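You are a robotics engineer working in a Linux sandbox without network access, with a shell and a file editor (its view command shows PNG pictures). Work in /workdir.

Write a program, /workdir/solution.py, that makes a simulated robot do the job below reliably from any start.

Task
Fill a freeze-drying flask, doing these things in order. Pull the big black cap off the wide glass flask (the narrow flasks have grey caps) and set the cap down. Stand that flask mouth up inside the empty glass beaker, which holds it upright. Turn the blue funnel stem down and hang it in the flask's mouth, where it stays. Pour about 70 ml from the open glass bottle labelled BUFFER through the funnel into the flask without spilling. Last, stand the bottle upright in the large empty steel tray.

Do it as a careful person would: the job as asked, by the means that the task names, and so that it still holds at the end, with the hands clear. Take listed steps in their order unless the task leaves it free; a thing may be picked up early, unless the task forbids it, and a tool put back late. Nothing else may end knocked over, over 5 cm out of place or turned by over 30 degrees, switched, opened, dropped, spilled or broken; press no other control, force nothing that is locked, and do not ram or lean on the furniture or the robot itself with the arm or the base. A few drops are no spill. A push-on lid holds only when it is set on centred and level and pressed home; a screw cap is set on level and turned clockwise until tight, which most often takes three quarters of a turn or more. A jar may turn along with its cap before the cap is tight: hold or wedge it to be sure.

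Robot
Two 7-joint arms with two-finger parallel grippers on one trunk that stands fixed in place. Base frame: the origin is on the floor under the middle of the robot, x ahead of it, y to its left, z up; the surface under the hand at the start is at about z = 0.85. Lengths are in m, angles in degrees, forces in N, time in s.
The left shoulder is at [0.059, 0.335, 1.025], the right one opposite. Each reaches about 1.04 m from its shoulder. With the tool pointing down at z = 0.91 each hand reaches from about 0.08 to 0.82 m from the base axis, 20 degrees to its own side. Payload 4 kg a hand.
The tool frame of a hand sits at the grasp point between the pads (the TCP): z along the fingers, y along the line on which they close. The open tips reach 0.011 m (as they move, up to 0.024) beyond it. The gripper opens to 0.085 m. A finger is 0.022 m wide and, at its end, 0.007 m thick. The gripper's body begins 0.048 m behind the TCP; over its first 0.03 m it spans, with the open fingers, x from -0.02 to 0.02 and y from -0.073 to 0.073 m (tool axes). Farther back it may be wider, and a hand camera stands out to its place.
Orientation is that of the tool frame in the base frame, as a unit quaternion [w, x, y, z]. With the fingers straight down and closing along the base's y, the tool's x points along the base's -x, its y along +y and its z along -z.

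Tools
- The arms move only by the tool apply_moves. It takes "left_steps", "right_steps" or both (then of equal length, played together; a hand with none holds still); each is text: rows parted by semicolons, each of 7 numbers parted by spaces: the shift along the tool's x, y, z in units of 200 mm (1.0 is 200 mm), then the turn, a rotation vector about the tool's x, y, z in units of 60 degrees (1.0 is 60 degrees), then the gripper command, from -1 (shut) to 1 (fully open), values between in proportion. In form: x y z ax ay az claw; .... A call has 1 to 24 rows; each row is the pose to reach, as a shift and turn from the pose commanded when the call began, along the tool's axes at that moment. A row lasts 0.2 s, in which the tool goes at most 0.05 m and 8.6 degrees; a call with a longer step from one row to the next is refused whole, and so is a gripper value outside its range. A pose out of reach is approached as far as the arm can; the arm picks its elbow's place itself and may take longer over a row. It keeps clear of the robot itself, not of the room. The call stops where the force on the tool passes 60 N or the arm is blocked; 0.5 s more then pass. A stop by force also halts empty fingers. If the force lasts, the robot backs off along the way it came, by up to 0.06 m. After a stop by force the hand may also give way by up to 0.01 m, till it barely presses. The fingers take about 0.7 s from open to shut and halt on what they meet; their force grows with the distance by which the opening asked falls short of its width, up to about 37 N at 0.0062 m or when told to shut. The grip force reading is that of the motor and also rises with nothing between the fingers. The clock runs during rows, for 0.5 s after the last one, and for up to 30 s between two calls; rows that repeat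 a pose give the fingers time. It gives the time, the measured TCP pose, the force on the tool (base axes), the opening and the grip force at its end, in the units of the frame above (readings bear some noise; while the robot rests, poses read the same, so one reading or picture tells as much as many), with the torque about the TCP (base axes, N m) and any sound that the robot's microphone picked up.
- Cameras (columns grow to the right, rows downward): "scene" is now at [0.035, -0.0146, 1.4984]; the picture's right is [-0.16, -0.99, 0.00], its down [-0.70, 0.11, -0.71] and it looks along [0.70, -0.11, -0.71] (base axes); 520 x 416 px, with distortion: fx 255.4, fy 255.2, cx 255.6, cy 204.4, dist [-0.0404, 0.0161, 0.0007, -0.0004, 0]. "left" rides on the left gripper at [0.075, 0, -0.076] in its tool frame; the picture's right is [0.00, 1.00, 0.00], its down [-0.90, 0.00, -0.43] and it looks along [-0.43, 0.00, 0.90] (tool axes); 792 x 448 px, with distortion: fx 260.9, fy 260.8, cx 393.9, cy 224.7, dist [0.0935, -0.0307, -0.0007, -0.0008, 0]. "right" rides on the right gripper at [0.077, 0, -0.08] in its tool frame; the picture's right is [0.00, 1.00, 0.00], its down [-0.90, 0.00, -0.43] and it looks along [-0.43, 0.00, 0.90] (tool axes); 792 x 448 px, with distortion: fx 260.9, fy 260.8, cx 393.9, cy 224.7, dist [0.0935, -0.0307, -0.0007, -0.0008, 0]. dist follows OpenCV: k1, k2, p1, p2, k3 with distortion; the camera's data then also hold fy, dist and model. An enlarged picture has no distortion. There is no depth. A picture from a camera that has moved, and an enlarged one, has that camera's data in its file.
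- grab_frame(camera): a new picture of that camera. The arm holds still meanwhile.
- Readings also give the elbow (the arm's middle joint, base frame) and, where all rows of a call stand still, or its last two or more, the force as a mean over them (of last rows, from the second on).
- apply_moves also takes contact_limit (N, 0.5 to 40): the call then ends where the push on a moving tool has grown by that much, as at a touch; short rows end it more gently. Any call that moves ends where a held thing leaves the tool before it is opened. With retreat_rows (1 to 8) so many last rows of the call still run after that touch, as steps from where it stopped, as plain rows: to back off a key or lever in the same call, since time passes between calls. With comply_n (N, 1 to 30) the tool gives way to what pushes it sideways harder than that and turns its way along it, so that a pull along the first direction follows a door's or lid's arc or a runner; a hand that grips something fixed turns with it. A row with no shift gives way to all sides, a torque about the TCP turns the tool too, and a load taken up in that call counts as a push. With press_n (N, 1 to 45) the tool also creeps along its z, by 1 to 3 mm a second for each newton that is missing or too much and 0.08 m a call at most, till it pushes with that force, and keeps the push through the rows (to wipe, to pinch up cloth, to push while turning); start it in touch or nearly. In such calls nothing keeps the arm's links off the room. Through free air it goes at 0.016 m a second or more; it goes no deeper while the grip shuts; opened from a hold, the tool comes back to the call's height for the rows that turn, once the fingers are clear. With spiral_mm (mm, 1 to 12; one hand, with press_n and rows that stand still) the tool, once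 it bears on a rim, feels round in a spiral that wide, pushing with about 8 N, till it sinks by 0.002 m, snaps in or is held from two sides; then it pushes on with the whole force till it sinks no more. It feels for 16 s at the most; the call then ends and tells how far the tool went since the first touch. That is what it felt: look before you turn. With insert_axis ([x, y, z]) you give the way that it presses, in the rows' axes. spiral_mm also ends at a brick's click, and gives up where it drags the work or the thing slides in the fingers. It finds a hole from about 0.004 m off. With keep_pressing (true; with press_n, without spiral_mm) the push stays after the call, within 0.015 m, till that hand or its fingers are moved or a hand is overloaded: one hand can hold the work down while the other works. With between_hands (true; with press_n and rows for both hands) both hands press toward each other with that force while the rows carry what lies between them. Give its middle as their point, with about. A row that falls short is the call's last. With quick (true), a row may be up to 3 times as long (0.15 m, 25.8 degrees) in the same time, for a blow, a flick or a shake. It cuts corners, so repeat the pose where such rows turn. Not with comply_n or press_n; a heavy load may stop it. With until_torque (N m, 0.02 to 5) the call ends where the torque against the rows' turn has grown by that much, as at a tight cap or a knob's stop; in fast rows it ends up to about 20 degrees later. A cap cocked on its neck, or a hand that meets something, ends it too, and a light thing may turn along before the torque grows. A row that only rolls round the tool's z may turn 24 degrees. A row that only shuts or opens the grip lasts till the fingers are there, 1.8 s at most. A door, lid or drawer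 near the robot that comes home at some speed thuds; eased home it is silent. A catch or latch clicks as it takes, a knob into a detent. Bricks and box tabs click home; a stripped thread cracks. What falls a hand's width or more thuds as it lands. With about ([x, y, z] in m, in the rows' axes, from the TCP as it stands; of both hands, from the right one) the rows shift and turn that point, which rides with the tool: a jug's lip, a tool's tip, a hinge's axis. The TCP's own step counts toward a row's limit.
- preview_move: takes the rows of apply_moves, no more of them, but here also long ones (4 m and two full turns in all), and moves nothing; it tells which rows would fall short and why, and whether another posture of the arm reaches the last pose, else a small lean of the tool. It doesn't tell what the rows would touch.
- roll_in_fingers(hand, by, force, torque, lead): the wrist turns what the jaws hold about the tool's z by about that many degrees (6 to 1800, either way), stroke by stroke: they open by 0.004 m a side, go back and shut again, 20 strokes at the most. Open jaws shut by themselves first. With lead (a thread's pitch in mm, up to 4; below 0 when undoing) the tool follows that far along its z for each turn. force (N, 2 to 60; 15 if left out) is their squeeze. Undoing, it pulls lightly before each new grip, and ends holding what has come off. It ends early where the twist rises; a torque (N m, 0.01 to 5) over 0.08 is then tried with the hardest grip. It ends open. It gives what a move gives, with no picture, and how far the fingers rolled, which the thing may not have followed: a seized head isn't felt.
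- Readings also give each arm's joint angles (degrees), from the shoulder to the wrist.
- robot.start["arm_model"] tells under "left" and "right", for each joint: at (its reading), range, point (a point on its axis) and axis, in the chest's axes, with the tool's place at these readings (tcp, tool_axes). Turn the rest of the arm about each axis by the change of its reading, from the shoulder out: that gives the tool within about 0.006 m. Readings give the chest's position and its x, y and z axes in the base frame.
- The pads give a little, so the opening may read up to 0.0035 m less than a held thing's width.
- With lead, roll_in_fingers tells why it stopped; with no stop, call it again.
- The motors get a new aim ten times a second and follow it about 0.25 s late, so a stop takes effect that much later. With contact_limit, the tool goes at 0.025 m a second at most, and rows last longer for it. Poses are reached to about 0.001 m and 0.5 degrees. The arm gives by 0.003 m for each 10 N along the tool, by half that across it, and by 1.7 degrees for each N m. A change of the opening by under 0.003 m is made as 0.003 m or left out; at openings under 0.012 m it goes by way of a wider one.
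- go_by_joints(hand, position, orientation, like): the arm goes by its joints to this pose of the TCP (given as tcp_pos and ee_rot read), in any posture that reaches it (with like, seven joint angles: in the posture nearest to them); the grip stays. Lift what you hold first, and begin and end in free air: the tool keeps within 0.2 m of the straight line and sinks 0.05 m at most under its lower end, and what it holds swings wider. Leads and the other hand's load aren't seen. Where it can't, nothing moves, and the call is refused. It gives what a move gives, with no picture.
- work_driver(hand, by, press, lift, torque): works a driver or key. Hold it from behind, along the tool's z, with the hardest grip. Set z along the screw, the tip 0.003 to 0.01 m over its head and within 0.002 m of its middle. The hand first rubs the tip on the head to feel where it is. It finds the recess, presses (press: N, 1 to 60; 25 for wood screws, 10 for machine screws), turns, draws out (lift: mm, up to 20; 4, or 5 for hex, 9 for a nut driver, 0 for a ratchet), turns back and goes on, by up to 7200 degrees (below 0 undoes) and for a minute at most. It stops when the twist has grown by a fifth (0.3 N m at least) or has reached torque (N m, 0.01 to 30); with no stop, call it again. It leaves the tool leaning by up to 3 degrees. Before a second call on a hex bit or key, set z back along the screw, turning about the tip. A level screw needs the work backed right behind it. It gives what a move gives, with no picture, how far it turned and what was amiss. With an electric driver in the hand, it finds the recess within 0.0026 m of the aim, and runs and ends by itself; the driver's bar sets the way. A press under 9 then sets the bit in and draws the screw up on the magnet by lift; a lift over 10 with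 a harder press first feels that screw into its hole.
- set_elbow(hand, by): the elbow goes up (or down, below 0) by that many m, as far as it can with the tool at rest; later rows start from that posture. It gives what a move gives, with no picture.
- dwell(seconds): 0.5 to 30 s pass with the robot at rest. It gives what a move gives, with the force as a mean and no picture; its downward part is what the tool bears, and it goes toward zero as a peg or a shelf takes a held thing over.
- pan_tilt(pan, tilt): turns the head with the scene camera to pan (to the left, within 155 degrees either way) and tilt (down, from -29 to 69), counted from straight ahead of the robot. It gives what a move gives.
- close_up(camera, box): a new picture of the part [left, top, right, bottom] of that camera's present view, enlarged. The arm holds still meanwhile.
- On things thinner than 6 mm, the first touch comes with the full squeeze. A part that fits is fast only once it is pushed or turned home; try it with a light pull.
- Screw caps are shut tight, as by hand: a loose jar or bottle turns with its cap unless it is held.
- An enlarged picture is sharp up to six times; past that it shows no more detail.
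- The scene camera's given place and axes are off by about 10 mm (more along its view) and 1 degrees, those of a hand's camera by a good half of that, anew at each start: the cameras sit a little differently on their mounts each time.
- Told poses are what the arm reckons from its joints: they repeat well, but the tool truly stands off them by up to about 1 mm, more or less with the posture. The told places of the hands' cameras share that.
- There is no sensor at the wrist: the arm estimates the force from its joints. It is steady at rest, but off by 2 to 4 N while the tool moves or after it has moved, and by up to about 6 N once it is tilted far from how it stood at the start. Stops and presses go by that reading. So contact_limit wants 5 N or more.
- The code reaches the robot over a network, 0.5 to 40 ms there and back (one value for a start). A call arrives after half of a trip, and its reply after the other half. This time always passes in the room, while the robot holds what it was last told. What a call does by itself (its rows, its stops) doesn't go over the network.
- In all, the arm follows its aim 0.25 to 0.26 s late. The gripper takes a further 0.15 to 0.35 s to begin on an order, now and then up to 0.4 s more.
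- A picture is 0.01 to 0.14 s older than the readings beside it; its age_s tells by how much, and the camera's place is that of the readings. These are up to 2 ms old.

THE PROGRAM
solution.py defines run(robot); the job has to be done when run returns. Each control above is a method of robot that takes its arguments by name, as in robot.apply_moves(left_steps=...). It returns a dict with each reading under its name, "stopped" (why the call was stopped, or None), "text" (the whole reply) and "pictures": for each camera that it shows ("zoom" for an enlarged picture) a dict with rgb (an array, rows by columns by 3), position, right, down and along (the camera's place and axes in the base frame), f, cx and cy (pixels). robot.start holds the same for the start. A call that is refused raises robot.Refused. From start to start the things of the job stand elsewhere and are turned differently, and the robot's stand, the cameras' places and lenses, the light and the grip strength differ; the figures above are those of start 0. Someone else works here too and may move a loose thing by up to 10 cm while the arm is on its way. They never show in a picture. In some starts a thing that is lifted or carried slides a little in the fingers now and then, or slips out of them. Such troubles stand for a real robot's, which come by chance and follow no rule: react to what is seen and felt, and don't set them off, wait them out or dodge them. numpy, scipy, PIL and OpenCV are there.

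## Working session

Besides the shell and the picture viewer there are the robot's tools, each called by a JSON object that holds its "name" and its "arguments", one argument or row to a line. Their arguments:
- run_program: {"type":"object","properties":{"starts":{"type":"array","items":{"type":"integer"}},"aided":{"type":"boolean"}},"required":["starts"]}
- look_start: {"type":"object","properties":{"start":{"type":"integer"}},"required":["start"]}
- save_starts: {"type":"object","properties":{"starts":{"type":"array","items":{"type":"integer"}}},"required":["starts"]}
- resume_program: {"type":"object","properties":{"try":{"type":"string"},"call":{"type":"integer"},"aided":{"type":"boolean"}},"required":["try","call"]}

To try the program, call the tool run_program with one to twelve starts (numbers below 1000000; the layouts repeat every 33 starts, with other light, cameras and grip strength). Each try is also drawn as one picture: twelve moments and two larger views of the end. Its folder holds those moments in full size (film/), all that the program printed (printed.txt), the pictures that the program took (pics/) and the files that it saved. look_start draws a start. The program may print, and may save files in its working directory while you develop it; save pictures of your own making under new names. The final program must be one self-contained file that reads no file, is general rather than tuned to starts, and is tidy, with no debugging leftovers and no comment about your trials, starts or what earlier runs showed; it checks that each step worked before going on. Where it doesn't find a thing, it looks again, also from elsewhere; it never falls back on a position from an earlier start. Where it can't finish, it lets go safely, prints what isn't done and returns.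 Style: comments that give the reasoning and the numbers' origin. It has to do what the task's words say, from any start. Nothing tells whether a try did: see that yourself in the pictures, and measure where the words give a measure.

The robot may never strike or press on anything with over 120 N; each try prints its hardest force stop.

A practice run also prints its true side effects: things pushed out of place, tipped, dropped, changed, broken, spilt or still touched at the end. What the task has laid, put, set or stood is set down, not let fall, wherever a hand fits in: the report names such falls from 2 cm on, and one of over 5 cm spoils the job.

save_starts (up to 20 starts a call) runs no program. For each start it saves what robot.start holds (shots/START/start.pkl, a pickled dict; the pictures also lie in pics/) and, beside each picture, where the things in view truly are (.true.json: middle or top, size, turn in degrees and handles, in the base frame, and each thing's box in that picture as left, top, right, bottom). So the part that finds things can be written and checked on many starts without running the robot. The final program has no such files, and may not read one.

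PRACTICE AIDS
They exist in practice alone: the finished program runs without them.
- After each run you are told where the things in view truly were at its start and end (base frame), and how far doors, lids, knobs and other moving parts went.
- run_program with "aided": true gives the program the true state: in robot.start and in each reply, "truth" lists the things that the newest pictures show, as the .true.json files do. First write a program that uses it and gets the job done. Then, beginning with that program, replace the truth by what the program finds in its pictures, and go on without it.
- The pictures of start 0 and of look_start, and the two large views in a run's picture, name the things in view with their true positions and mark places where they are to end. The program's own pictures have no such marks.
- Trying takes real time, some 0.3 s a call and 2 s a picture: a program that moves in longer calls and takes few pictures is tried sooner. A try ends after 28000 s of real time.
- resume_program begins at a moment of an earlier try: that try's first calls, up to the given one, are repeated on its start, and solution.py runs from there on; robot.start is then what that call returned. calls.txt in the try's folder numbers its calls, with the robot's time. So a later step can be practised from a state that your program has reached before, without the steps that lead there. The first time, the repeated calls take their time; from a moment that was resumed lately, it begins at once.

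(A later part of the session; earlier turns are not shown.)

```bash
cd /workdir; cat src/p1.py src/p2.py
```

```text
"""Fill a freeze-drying flask.

The left hand lifts the wide flask and holds it while the right hand pulls the cap off,
sets it down, takes the flask by its neck and stands it in the beaker.  The left hand
lifts the funnel by its stem and passes it to the right hand, which pinches its wall and
hangs it in the flask.  The right hand pours while the left camera reads the level, and
then stands the bottle in the tray.

All things are found with the two hand cameras, whose places on their mounts are first
measured from the pictures themselves.  Units are m, degrees and ml.  A pose is a 4 x 4
matrix in the base frame; most functions also take stacks of them.
"""
import contextlib
import copy
import itertools
import math
from dataclasses import dataclass, field

import cv2
import numpy as np
from scipy.ndimage import gaussian_filter1d, maximum_filter1d
from scipy.optimize import least_squares
from scipy.spatial.transform import Rotation

TABLE = 0.85                      # height of the bench, as given
TALLEST = 0.14                    # no loose thing on it is higher: the bottle measures 0.136
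UP = np.array([0.0, 0.0, 1.0])
RANDOM = np.random.default_rng(0)


class Trouble(Exception):
    """A step did not work out; the message says how."""


# ---------------------------------------------------------------- geometry

def unit(v):
    v = np.asarray(v, float)
    return v / np.maximum(np.linalg.norm(v, axis=-1, keepdims=True), 1e-12)


def turn(axis, degrees):
    return Rotation.from_rotvec(unit(axis) * math.radians(degrees)).as_matrix()


def level(heading):
    """The level unit vector with this heading (0 is ahead, 90 is to the left)."""
    return np.array([math.cos(math.radians(heading)), math.sin(math.radians(heading)), 0.0])


def heading_of(v):
    return math.degrees(math.atan2(v[1], v[0]))


def angle_between(a, b):
    return np.degrees(np.arccos(np.clip((unit(a) * unit(b)).sum(-1), -1, 1)))


def pose(place=(0, 0, 0), axes=np.eye(3)):
    place, axes = np.asarray(place, float), np.asarray(axes, float)
    T = np.zeros(np.broadcast_shapes(place.shape[:-1], axes.shape[:-2]) + (4, 4))
    T[..., :3, :3], T[..., :3, 3], T[..., 3, 3] = axes, place, 1.0
    return T


def axes_of(z, x):
    """The axes whose z is given and whose x comes nearest to the given one."""
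    z = unit(z)
    x = unit(np.asarray(x, float) - z * (z @ x))
    return np.column_stack([x, np.cross(z, x), z])


def tool(heading, pitch, roll=0.0):
    """Tool axes: fingers along `heading`, `pitch` below level, camera on top at roll 0."""
    return (turn(UP, heading) @ turn([0, 1, 0], pitch) @ axes_of([1, 0, 0], UP)
            @ turn(UP, roll))


def nudge(change):
    """The pose given by three shifts and a rotation vector."""
    return pose(change[:3], Rotation.from_rotvec(change[3:]).as_matrix())


def moved(T, by):
    return pose(T[:3, 3] + by, T[:3, :3])


def backed(T, by):
    return moved(T, -by * T[:3, 2])


def carry(T, points):
    """Points (n, 3) given in the frame(s) T, in the base frame."""
    return np.asarray(points) @ np.swapaxes(T[..., :3, :3], -1, -2) + T[..., None, :3, 3]


def at(T, *point):
    return T[:3, :3] @ np.array(point, float) + T[:3, 3]


def inverse(T):
    return np.linalg.inv(T)


def turn_between(A, B):
    """Rotation vector(s) in the base frame that take the axes of pose A to those of B."""
    R = B[..., :3, :3] @ np.swapaxes(A[..., :3, :3], -1, -2)
    return Rotation.from_matrix(R.reshape(-1, 3, 3)).as_rotvec().reshape(R.shape[:-1])


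def between(A, B, share):
    R = Rotation.from_rotvec(turn_between(A, B) * share).as_matrix()
    return pose(A[..., :3, 3] + share * (B - A)[..., :3, 3], R @ A[..., :3, :3])


def steps_between(A, B, shift, degrees):
    """How many steps of at most this shift and turn lead from A to B."""
    return max(1, math.ceil(np.linalg.norm((B - A)[..., :3, 3], axis=-1).max() / shift),
               math.ceil(np.degrees(np.linalg.norm(turn_between(A, B), axis=-1)).max() / degrees))


# ---------------------------------------------------------------- arm model

# Lengths, joint senses and ranges are those of robot.start["arm_model"], without its
# offsets of 5 mm.  That is enough to foresee where the links go.
UPPER_ARM, FOREARM, WRIST_TO_TCP = 0.421, 0.3143, 0.3095
SHOULDER = {'left': np.array([0.06, 0.33, 1.025]), 'right': np.array([0.06, -0.33, 1.025])}
SENSE = {'left': np.array([-1, 1, 1, 1, 1, 1, 1]), 'right': np.array([1, 1, -1, 1, -1, 1, -1])}
# The elbow is kept bent by 14 degrees or more, so that model errors never leave a pose out of reach.
JOINT_MIN = np.array([-175, -126, -175, 14, -175, -117, -175])
JOINT_MAX = np.array([175, 126, 175, 145, 175, 117, 175])
ELBOW_SWINGS = np.radians(np.arange(-45, 106, 15))    # from straight up, outward positive


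def about(axis, angle):
    """Rotation matrices about y (axis 1) or z (axis 2), for an array of angles in radians."""
    a, b = (axis + 1) % 3, (axis + 2) % 3
    R = np.zeros(np.shape(angle) + (3, 3))
    R[..., axis, axis] = 1
    R[..., a, a] = R[..., b, b] = np.cos(angle)
    R[..., b, a] = np.sin(angle)
    R[..., a, b] = -R[..., b, a]
    return R


def forward(side, joints):
    """Tool pose, elbow, wrist and the seven joint axes for joint angles (..., 7)."""
    q = np.radians(joints * SENSE[side])
    R, axes = np.eye(3), []
    for i in range(7):
        R = R @ about(2 - i % 2, q[..., i])
        axes.append(R[..., 2 - i % 2])
    elbow = SHOULDER[side] + UPPER_ARM * axes[2]
    wrist = elbow + FOREARM * axes[4]
    return pose(wrist + WRIST_TO_TCP * axes[6], R * [-1, -1, 1]), elbow, wrist, np.stack(axes, -2)


def postures(side, T):
    """All joint angles (n, 7) that reach a tool pose, for a range of elbow swings."""
    d = T[:3, 3] - WRIST_TO_TCP * T[:3, 2] - SHOULDER[side]
    span = np.linalg.norm(d)
    if not UPPER_ARM - FOREARM < span < UPPER_ARM + FOREARM:
        return np.zeros((0, 7))
    along = (UPPER_ARM ** 2 - FOREARM ** 2 + span ** 2) / (2 * span)
    high = unit(UP - d * d[2] / span ** 2)
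    out = np.cross(high, d / span) * (1 if side == 'left' else -1)
    ring = np.outer(np.cos(ELBOW_SWINGS), high) + np.outer(np.sin(ELBOW_SWINGS), out)
    upper = along * d / span + math.sqrt(UPPER_ARM ** 2 - along ** 2) * ring

    def bend(v, sign):                    # the z and y turns that bring z onto v
        return np.arctan2(sign * v[:, 1], sign * v[:, 0]), sign * np.radians(angle_between(v, UP))

    found = []
    for shoulder_sign, wrist_sign in itertools.product((1, -1), repeat=2):
        q1, q2 = bend(upper, shoulder_sign)
        R = about(2, q1) @ about(1, q2)
        q3, q4 = bend(np.einsum('nji,nj->ni', R, d - upper), 1)
        rest = np.swapaxes(R @ about(2, q3) @ about(1, q4), 1, 2) @ (T[:3, :3] * [-1, -1, 1])
        q5, q6 = bend(rest[:, :, 2], wrist_sign)
        q7 = np.arctan2(wrist_sign * rest[:, 2, 1], -wrist_sign * rest[:, 2, 0])
        found.append(np.degrees(np.column_stack([q1, q2, q3, q4, q5, q6, q7])) * SENSE[side])
    found = np.concatenate(found)
    return found[joint_room(found) > 5]


def joint_room(joints):
    return np.minimum(joints - JOINT_MIN, JOINT_MAX - joints).min(-1)


def follow(side, joints, T):
    """The joints (n, 7) after a short row to T, and how far the tool falls short.

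    apply_moves changes the joints as little as it can, like damped least squares.
    """
    for last in (False, False, False, True):
        now, elbow, wrist, axes = forward(side, joints)
        miss = np.concatenate([(T - now)[:, :3, 3], turn_between(now, T)], 1)
        if last:
            return joints, np.linalg.norm(miss, axis=1)
        pivots = np.stack([elbow * 0 + SHOULDER[side]] * 3 + [elbow] + [wrist] * 3, 1)
        J = np.concatenate([np.cross(axes, now[:, None, :3, 3] - pivots), axes], 2)
        pull = np.linalg.solve(np.swapaxes(J, 1, 2) @ J + 1e-4 * np.eye(6), miss[..., None])
        joints = joints + np.degrees(J @ pull)[..., 0] * SENSE[side]


# ---------------------------------------------------------------- solids

def finger_balls(gap):
    """Tips, pads and inner links of the fingers as balls (x, y, z, radius) in the tool frame."""
    return np.array([[0, s * y, z, r] for s in (1, -1) for y, z, r in (
        (gap / 2 + 0.003, 0.012, 0.010), (gap / 2 + 0.006, -0.008, 0.012),
        (gap / 4 + 0.014, -0.042, 0.019))])


def hand_balls(gap):
    """The rest of the hand, from the given gripper sizes and from pictures of it."""
    sides = [[x, s * y, z, r] for s in (1, -1) for x, y, z, r in (
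        (0, gap / 2 + 0.016, -0.032, 0.016),          # middle finger joint
        (0, 0.044 + gap / 7, -0.065, 0.020),          # outer link
        (0, 0.035, -0.090, 0.024),                    # knuckle
        (0.055, 0.028, -0.162, 0.024))]               # sensor bar on the wrist
    return np.array(sides + [
        [0, 0, -0.078, 0.030], [0, 0, -0.112, 0.043], [0, 0, -0.148, 0.044],      # body
        [-0.048, 0, -0.118, 0.022],                                               # cable box
        [0.082, 0, -0.088, 0.024], [0.055, 0, -0.108, 0.016],                     # camera, stalk
        [0, 0, -0.19, 0.047], [0, 0, -0.23, 0.047], [0, 0, -0.27, 0.05], [0, 0, -0.31, 0.053]])


@dataclass
class Block:
    """An upright box that stands on the floor; `corners` are its low and high x, y in `frame`."""
    corners: tuple
    top: float
    frame: np.ndarray = field(default_factory=pose)

    def distance(self, points):
        xy = (points - self.frame[:3, 3]) @ self.frame[:3, :2]
        out = np.maximum(self.corners[0] - xy, xy - self.corners[1])
        out = np.concatenate([out, points[..., 2:] - self.top], -1)
        return np.linalg.norm(np.maximum(out, 0), axis=-1) + np.minimum(out.max(-1), 0)


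@dataclass
class Column:
    """An upright cylinder that stands on the floor."""
    middle: np.ndarray
    radius: float
    top: float

    def distance(self, points):
        side = np.linalg.norm(points[..., :2] - self.middle[:2], axis=-1) - self.radius
        over = points[..., 2] - self.top
        return np.hypot(np.maximum(side, 0), np.maximum(over, 0)) + np.minimum(np.maximum(side, over), 0)


@dataclass
class Balls:
    middles: np.ndarray
    radii: np.ndarray

    def distance(self, points):
        squares = ((points ** 2).sum(-1)[..., None] - 2 * points @ self.middles.T
                   + (self.middles ** 2).sum(-1))
        return (np.sqrt(np.maximum(squares, 0)) - self.radii).min(-1)


def bench_up_to(height):
    """All room over the bench up to a height.  Its edge lies 0.24 m or more ahead of the robot."""
    return Block(((0.24, -2), (2, 2)), TABLE + height)


MAST = Column(np.zeros(3), 0.075, 1.58)       # the robot's own mast and head


# ---------------------------------------------------------------- moving an arm

class NoWay(Trouble):
    """No clear way was found; the arm has not left the free air."""


class Slipped(Trouble):
    """The thing in a hand has left it."""


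class Arm:
    """One arm: its readings, what it holds, and moves that are checked before they are made."""

    def __init__(self, cell, side):
        self.cell, self.side = cell, side
        self.opening = 0.085          # as last commanded; 0 means shut with full force
        self.load = None              # the Thing in the fingers
        self.hold = None              # its pose in the tool frame
        self.last_gap = 0.0
        self.ahead = None             # the joints along the path that was last planned
        self.mount = np.zeros(6)      # shift and turn of the camera off its told place
        self.lens = None              # a view of its camera, in the tool frame

    def reading(self, name):
        return self.cell.readings[f'{self.side}_{name}']

    @property
    def pose(self):
        w, x, y, z = self.reading('ee_rot')
        return pose(self.reading('tcp_pos'), Rotation.from_quat([x, y, z, w]).as_matrix())

    @property
    def joints(self):
        return np.array(self.reading('joint angles'), float)

    @property
    def gap(self):
        return self.reading('finger_gap')

    # ---- what the arm takes up

    def balls(self, joints, gap=None):
        """Middles and radii of the arm's balls, and how many of them, first, are fingers and load."""
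        T, elbow, wrist, _ = forward(self.side, joints)
        gap = self.gap if gap is None else gap
        front = finger_balls(gap)
        if self.load:
            load = self.load.shape.balls
            front = np.vstack([front, np.column_stack([carry(self.hold, load[:, :3]), load[:, 3]])])
        local = np.vstack([front, hand_balls(gap)])
        links = ([wrist + (elbow - wrist) * k / 5 for k in range(1, 6)]
                 + [elbow + (SHOULDER[self.side] - elbow) * k / 6 for k in range(1, 7)])
        middles = np.concatenate([carry(T, local[:, :3]), np.stack(links, -2)], -2)
        return middles, np.concatenate([local[:, 3], np.full(len(links), 0.056)]), len(front)

    def solid(self, joints=None):
        """The arm as it stands, or all that it sweeps in a row of postures."""
        middles, radii, _ = self.balls(self.joints[None] if joints is None else joints)
        return Balls(middles.reshape(-1, 3), np.tile(radii, len(middles)))

    def clearance(self, joints, solids, touchable=(), gap=None):
        """The least distance to the solids; fingers and load may meet the touchable ones."""
        middles, radii, front = self.balls(joints, gap)
        # Against its own upper arm, only the hand counts: the links adjoin it.
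        own = np.linalg.norm(middles[..., :-13, None, :] - middles[..., None, -4:, :], axis=-1)
        room = [(own - radii[:-13, None] - radii[-4:]).min((-1, -2))]
        room += [(s.distance(middles) - radii).min(-1) for s in solids]
        room += [(s.distance(middles[..., front:, :]) - radii[front:]).min(-1) for s in touchable]
        return np.min(room, 0)

    # ---- planning

    def weigh(self, paths, costs, solids, touchable, gap):
        """Try each path (poses in a row) from each posture at its first pose.

        Returns the path's number and the joints along it for all that fit, best first.
        """
        firsts = [postures(self.side, path[0]) for path in paths]
        which = np.repeat(np.arange(len(paths)), [len(f) for f in firsts])
        traces = np.concatenate(firsts)[:, None]
        room, slack = np.ones(len(which)), np.full(len(which), 90.0)
        stations = [paths[:, 0]]
        for A, B in itertools.pairwise(paths.swapaxes(0, 1)):
            n = steps_between(A, B, 0.035, 12)
            stations += [between(A, B, k / n) for k in range(1, n + 1)]
        for T in stations:
            if len(which) == 0:
                return []
            joints, short = follow(self.side, traces[:, -1], T[which])
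            room = np.minimum(room, self.clearance(joints, solids, touchable, gap))
            slack = np.minimum(slack, joint_room(joints))
            # A joint that leaps in one short step marks a singular posture.
            keep = (room > 0) & (slack > 5) & (short < 0.003) & (abs(joints - traces[:, -1]).max(1) < 25)
            traces = np.concatenate([traces, joints[:, None]], 1)
            which, traces, room, slack = (a[keep] for a in (which, traces, room, slack))
        # A cost of 1 is worth 10 mm of clearance under 40 mm (3 mm under 12 mm), 10 degrees of
        # joint room under 25, 0.25 m of elbow height or 200 degrees of joint travel.
        cost = (costs[which] + np.maximum(0.04 - room, 0) / 0.01 + np.maximum(0.012 - room, 0) / 0.004
                + np.maximum(25 - slack, 0) / 10 - forward(self.side, traces)[1][..., 2].min(1) / 0.25
                + abs(traces[:, 0] - self.joints).max(1) / 200)
        return [(which[i], traces[i]) for i in np.argsort(cost)]

    def route(self, goal):
        """Postures that lead to the goal joints in straight joint moves, high over all things."""
        start, solids = self.joints, self.cell.overhead(self)
        need = min(0.03, *self.clearance(np.array([start, goal]), solids)) - 0.004

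        def clear(a, b):
            n = max(3, math.ceil(abs(a - b).max() / 6))
            way = np.linspace(a, b, n)
            if self.load:
                lean = angle_between((forward(self.side, way)[0] @ self.hold)[:, :3, 2], UP)
                if lean.max() > self.load.shape.most_lean:
                    return False
            return self.clearance(way, solids).min() > need

        if clear(start, goal):
            return [goal]
        # Otherwise go by way of one posture near the middle, trying the shortest ways first.
        middle = between(*forward(self.side, np.array([start, goal]))[0], 0.5)
        vias = [RANDOM.normal((start + goal) / 2, 25, (150, 7))]
        for _ in range(12):
            place = middle[:3, 3] + RANDOM.normal([0, 0, 0.08], 0.08)
            vias.append(postures(self.side, pose(place, turn(UP, RANDOM.normal(0, 35)) @ middle[:3, :3])))
        vias = np.concatenate(vias)
        vias = vias[(joint_room(vias) > 10) & (self.clearance(vias, solids) > need + 0.01)]
        length = np.linalg.norm(vias - start, axis=1) + np.linalg.norm(vias - goal, axis=1)
        for via in vias[np.argsort(length)[:80]]:
            if clear(start, via) and clear(via, goal):
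                return [via, goal]
        return None

    def reach(self, choices, path, room=None, gap=None):
        """Go to the first pose of the best path, in a posture that suits the rest of it.

        `choices` maps each argument of `path` to its cost.  `room` is what Cell.room gives;
        without it the whole path has to lie high over the things.  Returns the choice made.
        """
        self.rise()
        keys = list(choices)
        paths = np.array([path(key) for key in keys])
        solids, touchable = room or (self.cell.overhead(self), [])
        # After a trouble, chance gets a say, so that the next try is made and seen from elsewhere.
        costs = np.array(list(choices.values())) + RANDOM.normal(0, 0.5 * self.cell.troubles, len(keys))
        ways = self.weigh(paths, costs, solids, touchable, gap) if keys else []
        for number, trace in ways[:40]:
            vias = self.route(trace[0])
            if vias is None:
                continue
            try:
                for via in vias[:-1]:
                    self.swing(via)
                self.swing(trace[0], paths[number, 0])
            except self.cell.robot.Refused:
                continue
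            self.ahead = trace
            return keys[number]
        raise NoWay(f'the {self.side} arm has no clear way to where it is needed')

    def go(self, T):
        self.reach({0: 0}, lambda _: [T])

    # ---- moving

    def swing(self, goal, T=None):
        """A straight joint move, halved until each part is one that go_by_joints takes as it is."""
        start = self.joints
        places = forward(self.side, np.linspace(start, goal, 13))[0][:, :3, 3]
        astray = np.linalg.norm(places - np.linspace(places[0], places[-1], 13), axis=1).max()
        sink = min(places[0, 2], places[-1, 2]) - places[:, 2].min()
        if astray > 0.14 or sink > 0.03:           # its limits are 0.2 and 0.05 m
            self.swing((start + goal) / 2)
            return self.swing(goal, T)
        T = forward(self.side, goal)[0] if T is None else T
        x, y, z, w = Rotation.from_matrix(T[:3, :3]).as_quat().tolist()
        self.cell.note(self.cell.robot.go_by_joints(
            hand=self.side, position=T[:3, 3].tolist(), orientation=[w, x, y, z], like=goal.tolist()))
        self.check_load()
        if self.cell.readings['stopped']:
            raise Trouble(f"the {self.side} arm was stopped: {self.cell.readings['stopped']}")

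    def rows(self, poses, **options):
        """One apply_moves call through these poses; tells whether it ran to its end."""
        local = inverse(self.pose) @ np.array(poses)
        turns = np.degrees(Rotation.from_matrix(local[:, :3, :3]).as_rotvec())
        claw = np.full(len(local), self.opening / 0.085 * 2 - 1)
        table = np.column_stack([local[:, :3, 3] / 0.2, turns / 60, claw])
        text = '; '.join(' '.join(f'{v:.5f}' for v in row) for row in table)
        self.cell.note(self.cell.robot.apply_moves(**{f'{self.side}_steps': text}, **options))
        self.check_load()
        return not self.cell.readings['stopped']

    def slide(self, *poses, step=0.025, degrees=6.0, feel=None):
        """Move straight through the poses.  With `feel` (N) a touch ends it and gives False."""
        way = [self.pose]
        for T in poses:
            n = steps_between(way[-1], T, step, degrees)
            way += [between(way[-1], T, k / n) for k in range(1, n + 1)]
        for i in range(1, len(way), 24):
            if not self.rows(way[i:i + 24], **({'contact_limit': feel} if feel else {})):
                if feel:
                    return False
                raise Trouble(f"the {self.side} arm was stopped: {self.cell.readings['stopped']}")
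        if np.linalg.norm((self.pose - way[-1])[:3, 3]) > 0.012:
            raise Trouble(f'the {self.side} arm fell short of a pose')
        return True

    def shift(self, by, **options):
        return self.slide(moved(self.pose, by), **options)

    def rise(self):
        """Back away from the other hand, and lift hand and load out of the height at which things stand."""
        if not self.load and self.clearance(self.joints, [self.cell.other(self).solid()]) < 0.01:
            self.slide(backed(self.pose, 0.07))
        middles, radii, _ = self.balls(self.joints)
        lack = TABLE + TALLEST + 0.02 - (middles[:-11, 2] - radii[:-11]).min()
        if lack > 0:
            self.shift(UP * (lack + 0.012))

    def set_opening(self, opening):
        self.opening = opening
        self.rows([self.pose] * 3)

    def grip(self, thing, width, T):
        """Shut on a thing of that width at pose T; open again and give False if the gap says otherwise."""
        before = self.opening
        self.set_opening(0.0)
        if not width - 0.005 < self.gap < width + 0.004:      # the pads give by up to 3.5 mm
            self.set_opening(before)
            return False
        self.load, self.hold = thing, inverse(self.pose) @ T
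        self.last_gap, thing.pose = self.gap, T
        return True

    def release(self, opening=0.085):
        self.load = None
        self.set_opening(opening)

    def placing(self, place, heading, up=UP):
        """The tool pose, fingers toward `heading`, that has the load's foot at `place`, its axis along `up`."""
        fingers = heading_of(inverse(self.hold)[:3, 2])
        return pose(place, axes_of(up, level(heading)) @ turn(UP, -fingers)) @ inverse(self.hold)

    def check_load(self):
        """Carry the load's pose along, and notice if it is gone."""
        if not self.load:
            return
        self.load.pose = self.pose @ self.hold
        if self.cell.readings['stopped'] or self.gap < self.last_gap - 0.002:
            stopped = self.cell.readings['stopped']
            self.cell.note({**self.cell.robot.dwell(seconds=1.0), 'stopped': stopped})    # empty fingers shut
        self.last_gap = self.gap
        if self.gap < 0.0015:
            thing, self.load = self.load, None
            thing.lost = thing is not self.cell.other(self).load
            raise Slipped(f'the {thing.name} slipped out of the {self.side} hand')
```

```bash
cd /workdir; cat src/p3.py
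```

```text
# ---------------------------------------------------------------- pictures

class View:
    """A hand camera's picture, with the camera's pose and all that may hide something in it.

    The black `hands` spoil any line that crosses them, even from behind.  The `screens` (Balls,
    by thing or arm) only hide what lies behind them.
    """

    def __init__(self, picture, tool_pose, mount, hands, screens):
        u, _, vt = np.linalg.svd(np.column_stack([picture[k] for k in ('right', 'down', 'along')]))
        self.told, self.tool = pose(picture['position'], u @ vt), tool_pose
        self.focal = np.array([picture['f'], picture.get('fy', picture['f'])], float)
        self.centre = np.array([picture['cx'], picture['cy']], float)
        self.distortion = np.array(picture.get('dist', np.zeros(5)), float)
        self.rgb, self.hands, self.screens = np.ascontiguousarray(picture['rgb']), hands, screens
        # Logarithms make contrasts independent of brightness and colour cast; the 12 tames
        # the grain in black parts.
        red, green, blue = np.moveaxis(np.log(self.rgb.astype(np.float32) + 12), 2, 0)
        self.layers = {'grey': (red + green + blue) / 3, 'blue': blue - (red + green) / 2,
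                       'brown': red - green}
        self.set_mount(mount)

    def set_mount(self, mount):
        self.pose = self.told @ nudge(mount)
        h, w = self.rgb.shape[:2]
        grid = np.mgrid[1.5:h:4, 1.5:w:4][::-1].transpose(1, 2, 0)
        to_balls = self.hands.middles - self.eye
        far = np.linalg.norm(to_balls, axis=1)
        seen = far > self.hands.radii + 0.02          # not the camera's own housing and stalk
        edge = np.sqrt(1 - (1.15 * self.hands.radii[seen] / far[seen]) ** 2)
        covered = (self.rays(grid.reshape(-1, 2)) @ unit(to_balls[seen]).T > edge).any(1)
        free = cv2.morphologyEx((~covered).reshape(grid.shape[:2]).astype(np.uint8),
                                cv2.MORPH_OPEN, np.ones((7, 7), np.uint8))
        self.layers['free'] = cv2.resize(free, (w, h), interpolation=cv2.INTER_NEAREST).astype(np.float32)

    @property
    def eye(self):
        return self.pose[:3, 3]

    def on_hand(self):
        """The same view with the tool frame as its base frame."""
        view = copy.copy(self)
        view.pose = inverse(self.tool) @ self.pose
        return view

    def of(self, thing):
        """The same view for looking at a thing, which must not count as hiding itself."""
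        view = copy.copy(self)
        view.screens = {owner: balls for owner, balls in self.screens.items() if owner is not thing}
        return view

    def pixels(self, points):
        local = (np.asarray(points) - self.eye) @ self.pose[:3, :3]
        depth = np.maximum(local[..., 2], 1e-3)
        x, y = local[..., 0] / depth, local[..., 1] / depth
        k1, k2, p1, p2, k3 = self.distortion
        r2 = np.minimum(x * x + y * y, 3.2)           # the lens model holds only inside the picture
        bulge = 1 + r2 * (k1 + r2 * (k2 + r2 * k3))
        return np.stack([x * bulge + 2 * p1 * x * y + p2 * (r2 + 2 * x * x),
                         y * bulge + 2 * p2 * x * y + p1 * (r2 + 2 * y * y)], -1) * self.focal + self.centre

    def bearings(self, pixels):
        """Unit rays through pixels, in the camera's own axes."""
        K = np.diag([*self.focal, 1.0])
        K[:2, 2] = self.centre
        flat = cv2.undistortPointsIter(np.asarray(pixels, float).reshape(-1, 1, 2), K, self.distortion,
                                       None, None, (cv2.TERM_CRITERIA_COUNT, 12, 0)).reshape(-1, 2)
        return unit(np.column_stack([flat, np.ones(len(flat))]))

    def rays(self, pixels):
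        return self.bearings(pixels) @ self.pose[:3, :3].T

    def sample(self, layer, pixels):
        """A layer's values at pixels (n, m, 2); 'free' is 0 outside the picture."""
        border = cv2.BORDER_CONSTANT if layer == 'free' else cv2.BORDER_REPLICATE
        return cv2.remap(self.layers[layer], np.clip(pixels, -9999, 9999).astype(np.float32), None,
                         cv2.INTER_LINEAR, borderMode=border)

    def shows(self, points):
        shown = self.sample('free', self.pixels(points[None]))[0] > 0.99
        sights = points - self.eye
        for balls in self.screens.values():
            middles = balls.middles - self.eye
            along = unit(sights) @ middles.T
            before = (0 < along) & (along < np.linalg.norm(sights, axis=1)[:, None])
            shown &= ~(before & ((middles ** 2).sum(1) - along ** 2 < balls.radii ** 2)).any(1)
        return shown


# ---------------------------------------------------------------- fitting outlines

# The kinds of line that things show in a picture: the layer to read, and the contrast
# (a difference of logarithms) that counts as half sure.
KINDS = {'rim': ('grey', 0.12),       # a thin dark line, as the cut edge of glass
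         'shine': ('grey', 0.08),     # a thin bright line, as a rolled steel edge
         'dark': ('grey', 0.30),      # darker inside than outside
         'blue': ('blue', 0.25),      # bluer inside
         'brown': ('brown', 0.05),    # redder inside
         'edge': ('grey', 0.10)}      # any step, as at the side of glass or steel


def evidence(kind, inside, on, outside):
    """The contrast that three samples across a line give for that kind of line."""
    if kind == 'rim':
        return np.maximum(np.minimum(inside, outside) - on, 0)
    if kind == 'shine':
        return np.maximum(on - np.maximum(inside, outside), 0)
    if kind == 'edge':
        return abs(inside - outside)
    return np.maximum(outside - inside if kind == 'dark' else inside - outside, 0)


class Lines:
    """Lines fixed on a thing, as points with tangents and outward directions."""

    def __init__(self, kind, points, tangents, outward, width=0.0):
        self.kind, self.width = kind, width
        self.marks = np.array(points, float), unit(tangents), unit(outward)

    def seen_from(self, eye):
        return self.marks


def circle(count):
    angles = np.linspace(0, 2 * np.pi, count, endpoint=False)
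    return np.column_stack([np.cos(angles), np.sin(angles), np.zeros(count)])


def rim(radius, z, width, kind='rim'):
    out = circle(60)
    return Lines(kind, out * radius + UP * z, np.cross(UP, out), out, width)


def straight_lines(kind, segments, spacing, width=0.0):
    """Lines from (start, end, outward) triples."""
    points, tangents, outward = [], [], []
    for a, b, out in np.array(segments, float):
        n = max(2, round(np.linalg.norm(b - a) / spacing))
        points += [a + (b - a) * (k + 0.5) / n for k in range(n)]
        tangents += [b - a] * n
        outward += [out] * n
    return Lines(kind, points, tangents, outward, width)


def rounded_oblong(kind, half_sizes, corner, z, width):
    ways = np.arange(0, 360, 30)
    segments = []
    for a, b in zip(ways, ways + 30):                 # three chords make a corner
        middle = np.sign(level(a + 15)) * [half_sizes[0] - corner, half_sizes[1] - corner, 0] + UP * z
        segments.append((middle + corner * level(a), middle + corner * level(b), level(a + 15)))
    segments += [(segments[k - 1][1], segments[k][0], level(ways[k])) for k in (0, 3, 6, 9)]
    return straight_lines(kind, segments, 0.007, width)


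class Outline:
    """The silhouette of a round body, given by its (radius, height) profile from foot to top."""

    def __init__(self, kind, profile, ends=(True, True)):
        self.kind, self.width, self.ends = kind, 0.0, ends
        self.profile = np.array([(0, profile[0][1]), *profile, (0, profile[-1][1])], float)

    def seen_from(self, eye):
        away, height = max(math.hypot(*eye[:2]), 1e-6), eye[2]
        spin = turn(UP, heading_of(eye))
        runs = np.diff(self.profile, axis=0)
        normals = unit(runs[:, ::-1] * [1, -1])
        # A band of the surface faces the eye where the cosine of the azimuth, times this
        # slope, passes this offset.
        slope = normals[:, 0] * away
        offset = (normals * (self.profile[:-1] - [0, height])).sum(1)
        marks = []
        for k, (r, z) in enumerate(self.profile[:-1]):
            if abs(offset[k]) < slope[k]:                 # the band has two silhouette lines
                n = max(1, round(np.linalg.norm(runs[k]) / 0.003))
                shares = (np.arange(n)[:, None] + 0.5) / n
                for side in (1, -1):
                    out = level(side * math.degrees(math.acos(offset[k] / slope[k])))
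                    along = out * runs[k, 0] + UP * runs[k, 1]
                    marks.append([out * r + UP * z + along * shares, np.tile(along, (n, 1)),
                                  np.tile(out * normals[k, 0] + UP * normals[k, 1], (n, 1))])
            if k > 0 and (k > 1 or self.ends[0]) and (k < len(runs) - 1 or self.ends[1]):
                out = circle(max(12, round(2 * np.pi * r / 0.003)))      # a corner ring, in part
                out = out[(out[:, 0] * slope[k - 1] > offset[k - 1]) != (out[:, 0] * slope[k] > offset[k])]
                both = normals[k - 1] + normals[k]
                marks.append([out * r + UP * z, np.cross(UP, out), out * both[0] + UP * both[1]])
        points, tangents, outward = (np.concatenate([np.zeros((0, 3))] + [m[i] for m in marks]) @ spin.T
                                     for i in range(3))
        # Keep the points beside which the sight passes the whole body.
        sight = unit(points - eye)
        across = unit(np.cross(sight, tangents))
        across *= np.sign((across * outward).sum(1))[:, None]
        ray = (points + 0.001 * across)[:, None] + sight[:, None] * np.linspace(-0.12, 0.12, 81)[:, None]
        body = np.interp(ray[..., 2], self.profile[1:-1, 1], self.profile[1:-1, 0], left=0, right=0)
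        keep = ~(np.hypot(ray[..., 0], ray[..., 1]) < body).any(1)
        if self.kind == 'edge':       # seen end on, a glass wall is lost behind cap, rim and shoulder
            keep &= abs(sight[:, 2]) < 0.92
        return points[keep], unit(tangents[keep]), across[keep]


@dataclass
class Match:
    """A fitted pose; per part of the shape, how well the pictures show it (0 to 1) and in how many views."""
    pose: np.ndarray
    scores: np.ndarray
    cover: np.ndarray

    @property
    def merit(self):
        """For choosing among fits: the first part counts double, and a mere glimpse less."""
        return (self.scores[0] + self.scores.sum()) * self.cover[0] / (self.cover[0] + 0.25)


def read_across(view, part, T, reach, masked=True):
    """Read a picture across a part's lines, up to `reach` m to either side.

    Returns the points, the change of their place in the readings per metre of shift, the
    readings as 0 to 1 for a line at each place, and the share of the part that is in view.
    """
    points, tangents, outward = part.seen_from(at(inverse(T), *view.eye))
    if len(points) < 4:
        return None
    points, tangents, outward = carry(T, points), tangents @ T[:3, :3].T, outward @ T[:3, :3].T
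    pixels = view.pixels(points)
    gain = np.stack([view.pixels(points + e * 1e-4) - pixels for e in np.eye(3)], -1) / 1e-4
    along = unit((gain @ tangents[..., None])[..., 0])
    across = along[:, ::-1] * [1, -1]
    out = np.cross(unit(points - view.eye), tangents)
    out *= np.sign((out * outward).sum(1))[:, None]
    across *= np.where(((gain @ out[..., None])[..., 0] * across).sum(1) < 0, -1, 1)[:, None]
    gain = (across[:, None] @ gain)[:, 0]
    if masked:
        keep = view.shows(points)
    else:
        keep = ((pixels > 2) & (pixels < np.array(view.rgb.shape[1::-1]) - 3)).all(1)
    if keep.sum() < 4:
        return None
    points, pixels, along, across, gain, outward = (
        a[keep] for a in (points, pixels, along, across, gain, outward))
    scale = np.median(np.linalg.norm(gain, axis=1))                   # pixels per metre
    half = part.width * abs((gain * outward).sum(1))[:, None] / 2     # half the line's width
    places = np.arange(-int(2 * reach * scale) - 8, int(2 * reach * scale) + 9) / 2
    layer, half_sure = KINDS[part.kind]
    slide = np.clip(0.0007 * scale, 1.0, 2.0)

    def read(extra, shifts=(-1, 0, 1)):               # averaged along the line, against grain
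        line = pixels[:, None] + (places + extra)[..., None] * across[:, None]
        values = sum(view.sample(layer, line + k * slide * along[:, None]) for k in shifts) / len(shifts)
        return gaussian_filter1d(values, max(1.0, float(np.median(half))), axis=1, mode='nearest')

    contrast = evidence(part.kind, read(-half - 1.3), read(0.0), read(half + 1.3))
    if part.kind == 'edge':           # clutter has steps every way; a line has none along itself
        contrast = np.maximum(contrast - gaussian_filter1d(abs(read(0.0, (2,)) - read(0.0, (-2,))), 2), 0)
    # Strong lines count little more than clear ones, and each keeps a sharp peak.
    peak = maximum_filter1d(contrast, 9, axis=1)
    return points, gain * 2, contrast ** 2 / ((peak + 1e-6) * (peak + half_sure)), keep.mean()


def fit(parts, T, views, spread, frame=None, masked=True):
    """Move pose T until the parts' lines lie on those of the pictures.

    `spread` gives how far T may be off, as three shifts (m) and three turns (degrees) along
    and about the axes of `frame`; by default the base axes at the thing.  The search draws
    random changes and closes in on the best, so that stray lines do not hold it.
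    """
    frame = pose(T[:3, 3]) if frame is None else frame
    spread = np.concatenate([spread[:3], np.radians(spread[3:])])
    total, start = np.zeros(6), T
    for share in (1.0, 0.3, 0.1, 0.0):
        rows, tables, owners, cover = [], [], [], np.zeros(len(parts))
        for view, (number, part) in itertools.product(views, enumerate(parts)):
            reach = 2.5 * share * (spread[:3].max() + 0.08 * spread[3:].max())
            found = read_across(view, part, T, reach, masked)
            if found:
                points, gain, table, seen = found
                rows.append(np.hstack([gain @ frame[:3, :3],
                                       np.cross(points - frame[:3, 3], gain) @ frame[:3, :3]]) * spread)
                tables.append(table)
                owners += [number] * len(points)
                cover[number] += seen
        if not rows:
            return Match(T, np.zeros(len(parts)), cover)
        middle = max(t.shape[1] for t in tables) // 2 + 1
        table = np.vstack([np.pad(t, ((0, 0), (middle - t.shape[1] // 2,) * 2)) for t in tables])
        rows, every = np.vstack(rows), np.arange(len(table))
        if share == 0:
            best = table[:, middle - 2:middle + 3].max(1)             # within a pixel
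            counts = np.bincount(owners, minlength=len(parts))
            return Match(T, np.bincount(owners, best, len(parts)) / np.maximum(counts, 1), cover)
        mean, scatter = np.zeros(6), np.eye(6) * share ** 2
        for _ in range(12):
            draws = RANDOM.multivariate_normal(mean, scatter, 300, method='cholesky')
            places = draws @ rows.T
            blurred = cv2.GaussianBlur(table, (0, 0), max(0.8, 0.3 * np.median(places.std(0))), sigmaY=0.01)
            blurred /= max(blurred.max(), 1e-6)
            worth = blurred[every, np.clip(np.rint(places).astype(int) + middle, 0, 2 * middle)].sum(1)
            elite = draws[np.argsort(1.5 * ((draws + total) ** 2).sum(1) - worth)[:36]]
            mean, scatter = elite.mean(0), 0.8 * np.cov(elite.T) + 0.2 * scatter
        total += mean
        T = frame @ nudge(total * spread) @ inverse(frame) @ start


def search(part, rest, views, turns=(0,), around=None, count=20):
    """Likely poses of a thing that lies as at pose `rest`, but elsewhere on the bench and turned.

    The pictures are laid onto the level plane through the part, in cells of 2 mm, and the part's
    lines as seen from above are tried at every cell.
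    """
    low, high = ((0.2, -0.68), (1.04, 0.68)) if around is None else (around[:2] - 0.22, around[:2] + 0.22)
    cell, ways = 0.002, 24
    points, _, outward = part.seen_from(at(inverse(rest), 0, 0, 30))
    points, outward = carry(rest, points), outward @ rest[:3, :3].T
    grid = np.mgrid[low[0]:high[0]:cell, low[1]:high[1]:cell].transpose(1, 2, 0)
    plane = np.dstack([grid, np.full(grid.shape[:2], points[:, 2].mean())])
    layer, half_sure = KINDS[part.kind]
    pixels = [view.pixels(plane) for view in views]
    values = np.array([view.sample(layer, p) for view, p in zip(views, pixels)])
    frees = np.array([cv2.erode(view.sample('free', p), np.ones((5, 5))) for view, p in zip(views, pixels)])
    if part.kind in ('dark', 'blue'):
        # A solid body stands out of the plane, so each view shows it over other cells.  Those
        # that it covers in all views are its cross-section.
        sign = 1 if part.kind == 'dark' else -1
        values = sign * np.where(frees > 0.99, sign * values, -9).max(0, keepdims=True)
        frees = cv2.erode((frees > 0.99).any(0).astype(np.float32), np.ones((5, 5)))[None]
    maps, weight = np.zeros((ways, *grid.shape[:2]), np.float32), frees.sum(0) + 0.5
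    for on, free in zip(values, frees):
        for k, (dx, dy, _) in enumerate(circle(ways) * 1.8):
            inside, outside = (cv2.warpAffine(on, np.array([[1, 0, s * dy], [0, 1, s * dx]]), on.shape[::-1])
                               for s in (1, -1))
            contrast = evidence(part.kind, inside, on, outside)
            maps[k] += cv2.dilate(contrast / (contrast + half_sure), np.ones((2, 2))) * free
    if part.kind == 'edge':
        maps -= np.roll(maps, ways // 4, 0)           # as much across as along is clutter
    margin = math.ceil(np.hypot(points[:, 0], points[:, 1]).max() / cell) + 1
    maps = np.pad(maps / weight, ((0, 0), (margin, margin), (margin, margin)))
    best, best_turn = np.zeros_like(weight), np.zeros_like(weight)
    sides = np.rint(np.arctan2(outward[:, 1], outward[:, 0]) * 2 / np.pi) % 4
    for degrees in turns:
        R = turn(UP, degrees)
        cells, facing = np.rint(points @ R.T / cell).astype(int) + margin, outward @ R.T
        score = np.ones_like(weight)
        for side in np.unique(sides):                 # a product: one strong edge alone is not the thing
            found = [maps[round(heading_of(out) * ways / 360) % ways, i:i + len(score), j:j + score.shape[1]]
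                     for (i, j, _), out in zip(cells[sides == side], facing[sides == side])]
            score *= np.maximum(sum(found) / len(found), 0) + 0.02
        best_turn[score > best] = degrees
        best = np.maximum(best, score)
    poses = []
    for _ in range(count):
        i, j = np.unravel_index(best.argmax(), best.shape)
        poses.append(pose([*grid[i, j], 0], turn(UP, best_turn[i, j])) @ rest)
        best[max(i - 8, 0):i + 9, max(j - 8, 0):j + 9] = 0
    return poses


# ---------------------------------------------------------------- the cameras' true places

def pad_edges(gap):
    """The edges of the open finger pads that the hand's own camera sees, in the tool frame."""
    segments = []
    for s in (1, -1):
        face, near, far = s * gap / 2, s * (gap / 2 + 0.0012), s * (gap / 2 + 0.006)
        segments += [((0.011, near, 0.0070), (0.011, far, 0.0070), (1, 0, 1)),          # tip, upper side
                     ((0.006, face, 0.0107), (-0.006, face, 0.0107), (0, -s, 1)),       # tip, inner side
                     ((-0.011, face, 0.005), (-0.011, face, -0.022), (-1, -s, 0)),      # lower edge
                     ((0.011, near, 0.004), (0.011, near, -0.024), (0, s, 0)),          # rubber to metal
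                     ((0.011, near, -0.0268), (0.011, far, -0.0268), (1, 0, 1))]        # rear end
    return straight_lines('dark', segments, 0.0015)


def measure_mount(views, gap):
    """Shift and turn of a hand camera off its told place, from views taken with open fingers.

    The rays to one mark from two views must lie in a plane with the line between the two
    camera places.  That gives the turn well but the shift only to 2 mm, which the sight of
    the hand's own pads then narrows down.
    """
    sift = cv2.SIFT_create(2500, contrastThreshold=0.012, enable_precise_upscale=True)
    marks = []
    for view in views:
        mask = cv2.erode(view.layers['free'].astype(np.uint8), np.ones((21, 21), np.uint8))
        points, looks = sift.detectAndCompute(cv2.cvtColor(view.rgb, cv2.COLOR_RGB2GRAY), mask)
        marks.append((view.bearings([p.pt for p in points]), looks))
    index, bearings = [], []
    for i, j in itertools.combinations(range(len(views)), 2):
        for best, second in cv2.BFMatcher().knnMatch(marks[i][1], marks[j][1], k=2):
            if best.distance < 0.75 * second.distance:
                index.append((i, j))
                bearings.append((marks[i][0][best.queryIdx], marks[j][0][best.trainIdx]))
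    if len(index) < 40:
        raise Trouble('too few marks in view to measure the camera')
    told, bearings = np.array([v.told for v in views])[np.array(index)], np.array(bearings)
    in_tool = inverse(views[0].tool) @ views[0].told
    pads = None                       # where the camera sees the middle between the pads

    def misses(mount, keep=slice(None)):              # in pixels
        cameras = told[keep] @ nudge(mount)
        rays = (cameras[..., :3, :3] @ bearings[keep][..., None])[..., 0]
        normals = np.cross(unit(cameras[:, :1, :3, 3] - cameras[:, 1:, :3, 3]), rays)
        return views[0].focal[0] * (normals[:, 0] * rays[:, 1]).sum(1) / np.sqrt((normals ** 2).sum((1, 2)))

    def pulls(mount):                 # a weak one to the told place; 0.1 mm at the pads counts as 0.3 pixels
        at_pads = np.zeros(3) if pads is None else at(in_tool @ nudge(mount), *pads) / 0.0001
        return 0.3 * np.concatenate([mount / spread, at_pads])

    mount, spread = np.zeros(6), np.array([0.02] * 3 + [0.03] * 3)
    for limit, with_pads in ((20, False), (6, False), (2, False), (2, True), (1.2, True)):
        keep = abs(misses(mount)) < limit
        if with_pads:
            for view in views:
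                view.set_mount(mount)
            match = fit([pad_edges(gap)], pose(), [v.on_hand() for v in views],
                        [0.003] * 3 + [0] * 3, masked=False)
            if match.scores[0] > 0.3:
                pads = at(inverse(in_tool @ nudge(mount)), *match.pose[:3, 3])
        # The logarithm keeps wrong matches from pulling hard.
        mount = least_squares(
            lambda m: np.concatenate([np.sign(e := misses(m, keep)) * limit / 3
                                      * np.sqrt(np.log1p((3 * e / limit) ** 2)), pulls(m)]),
            mount, x_scale=spread).x
    for view in views:
        view.set_mount(mount)
    return mount
```

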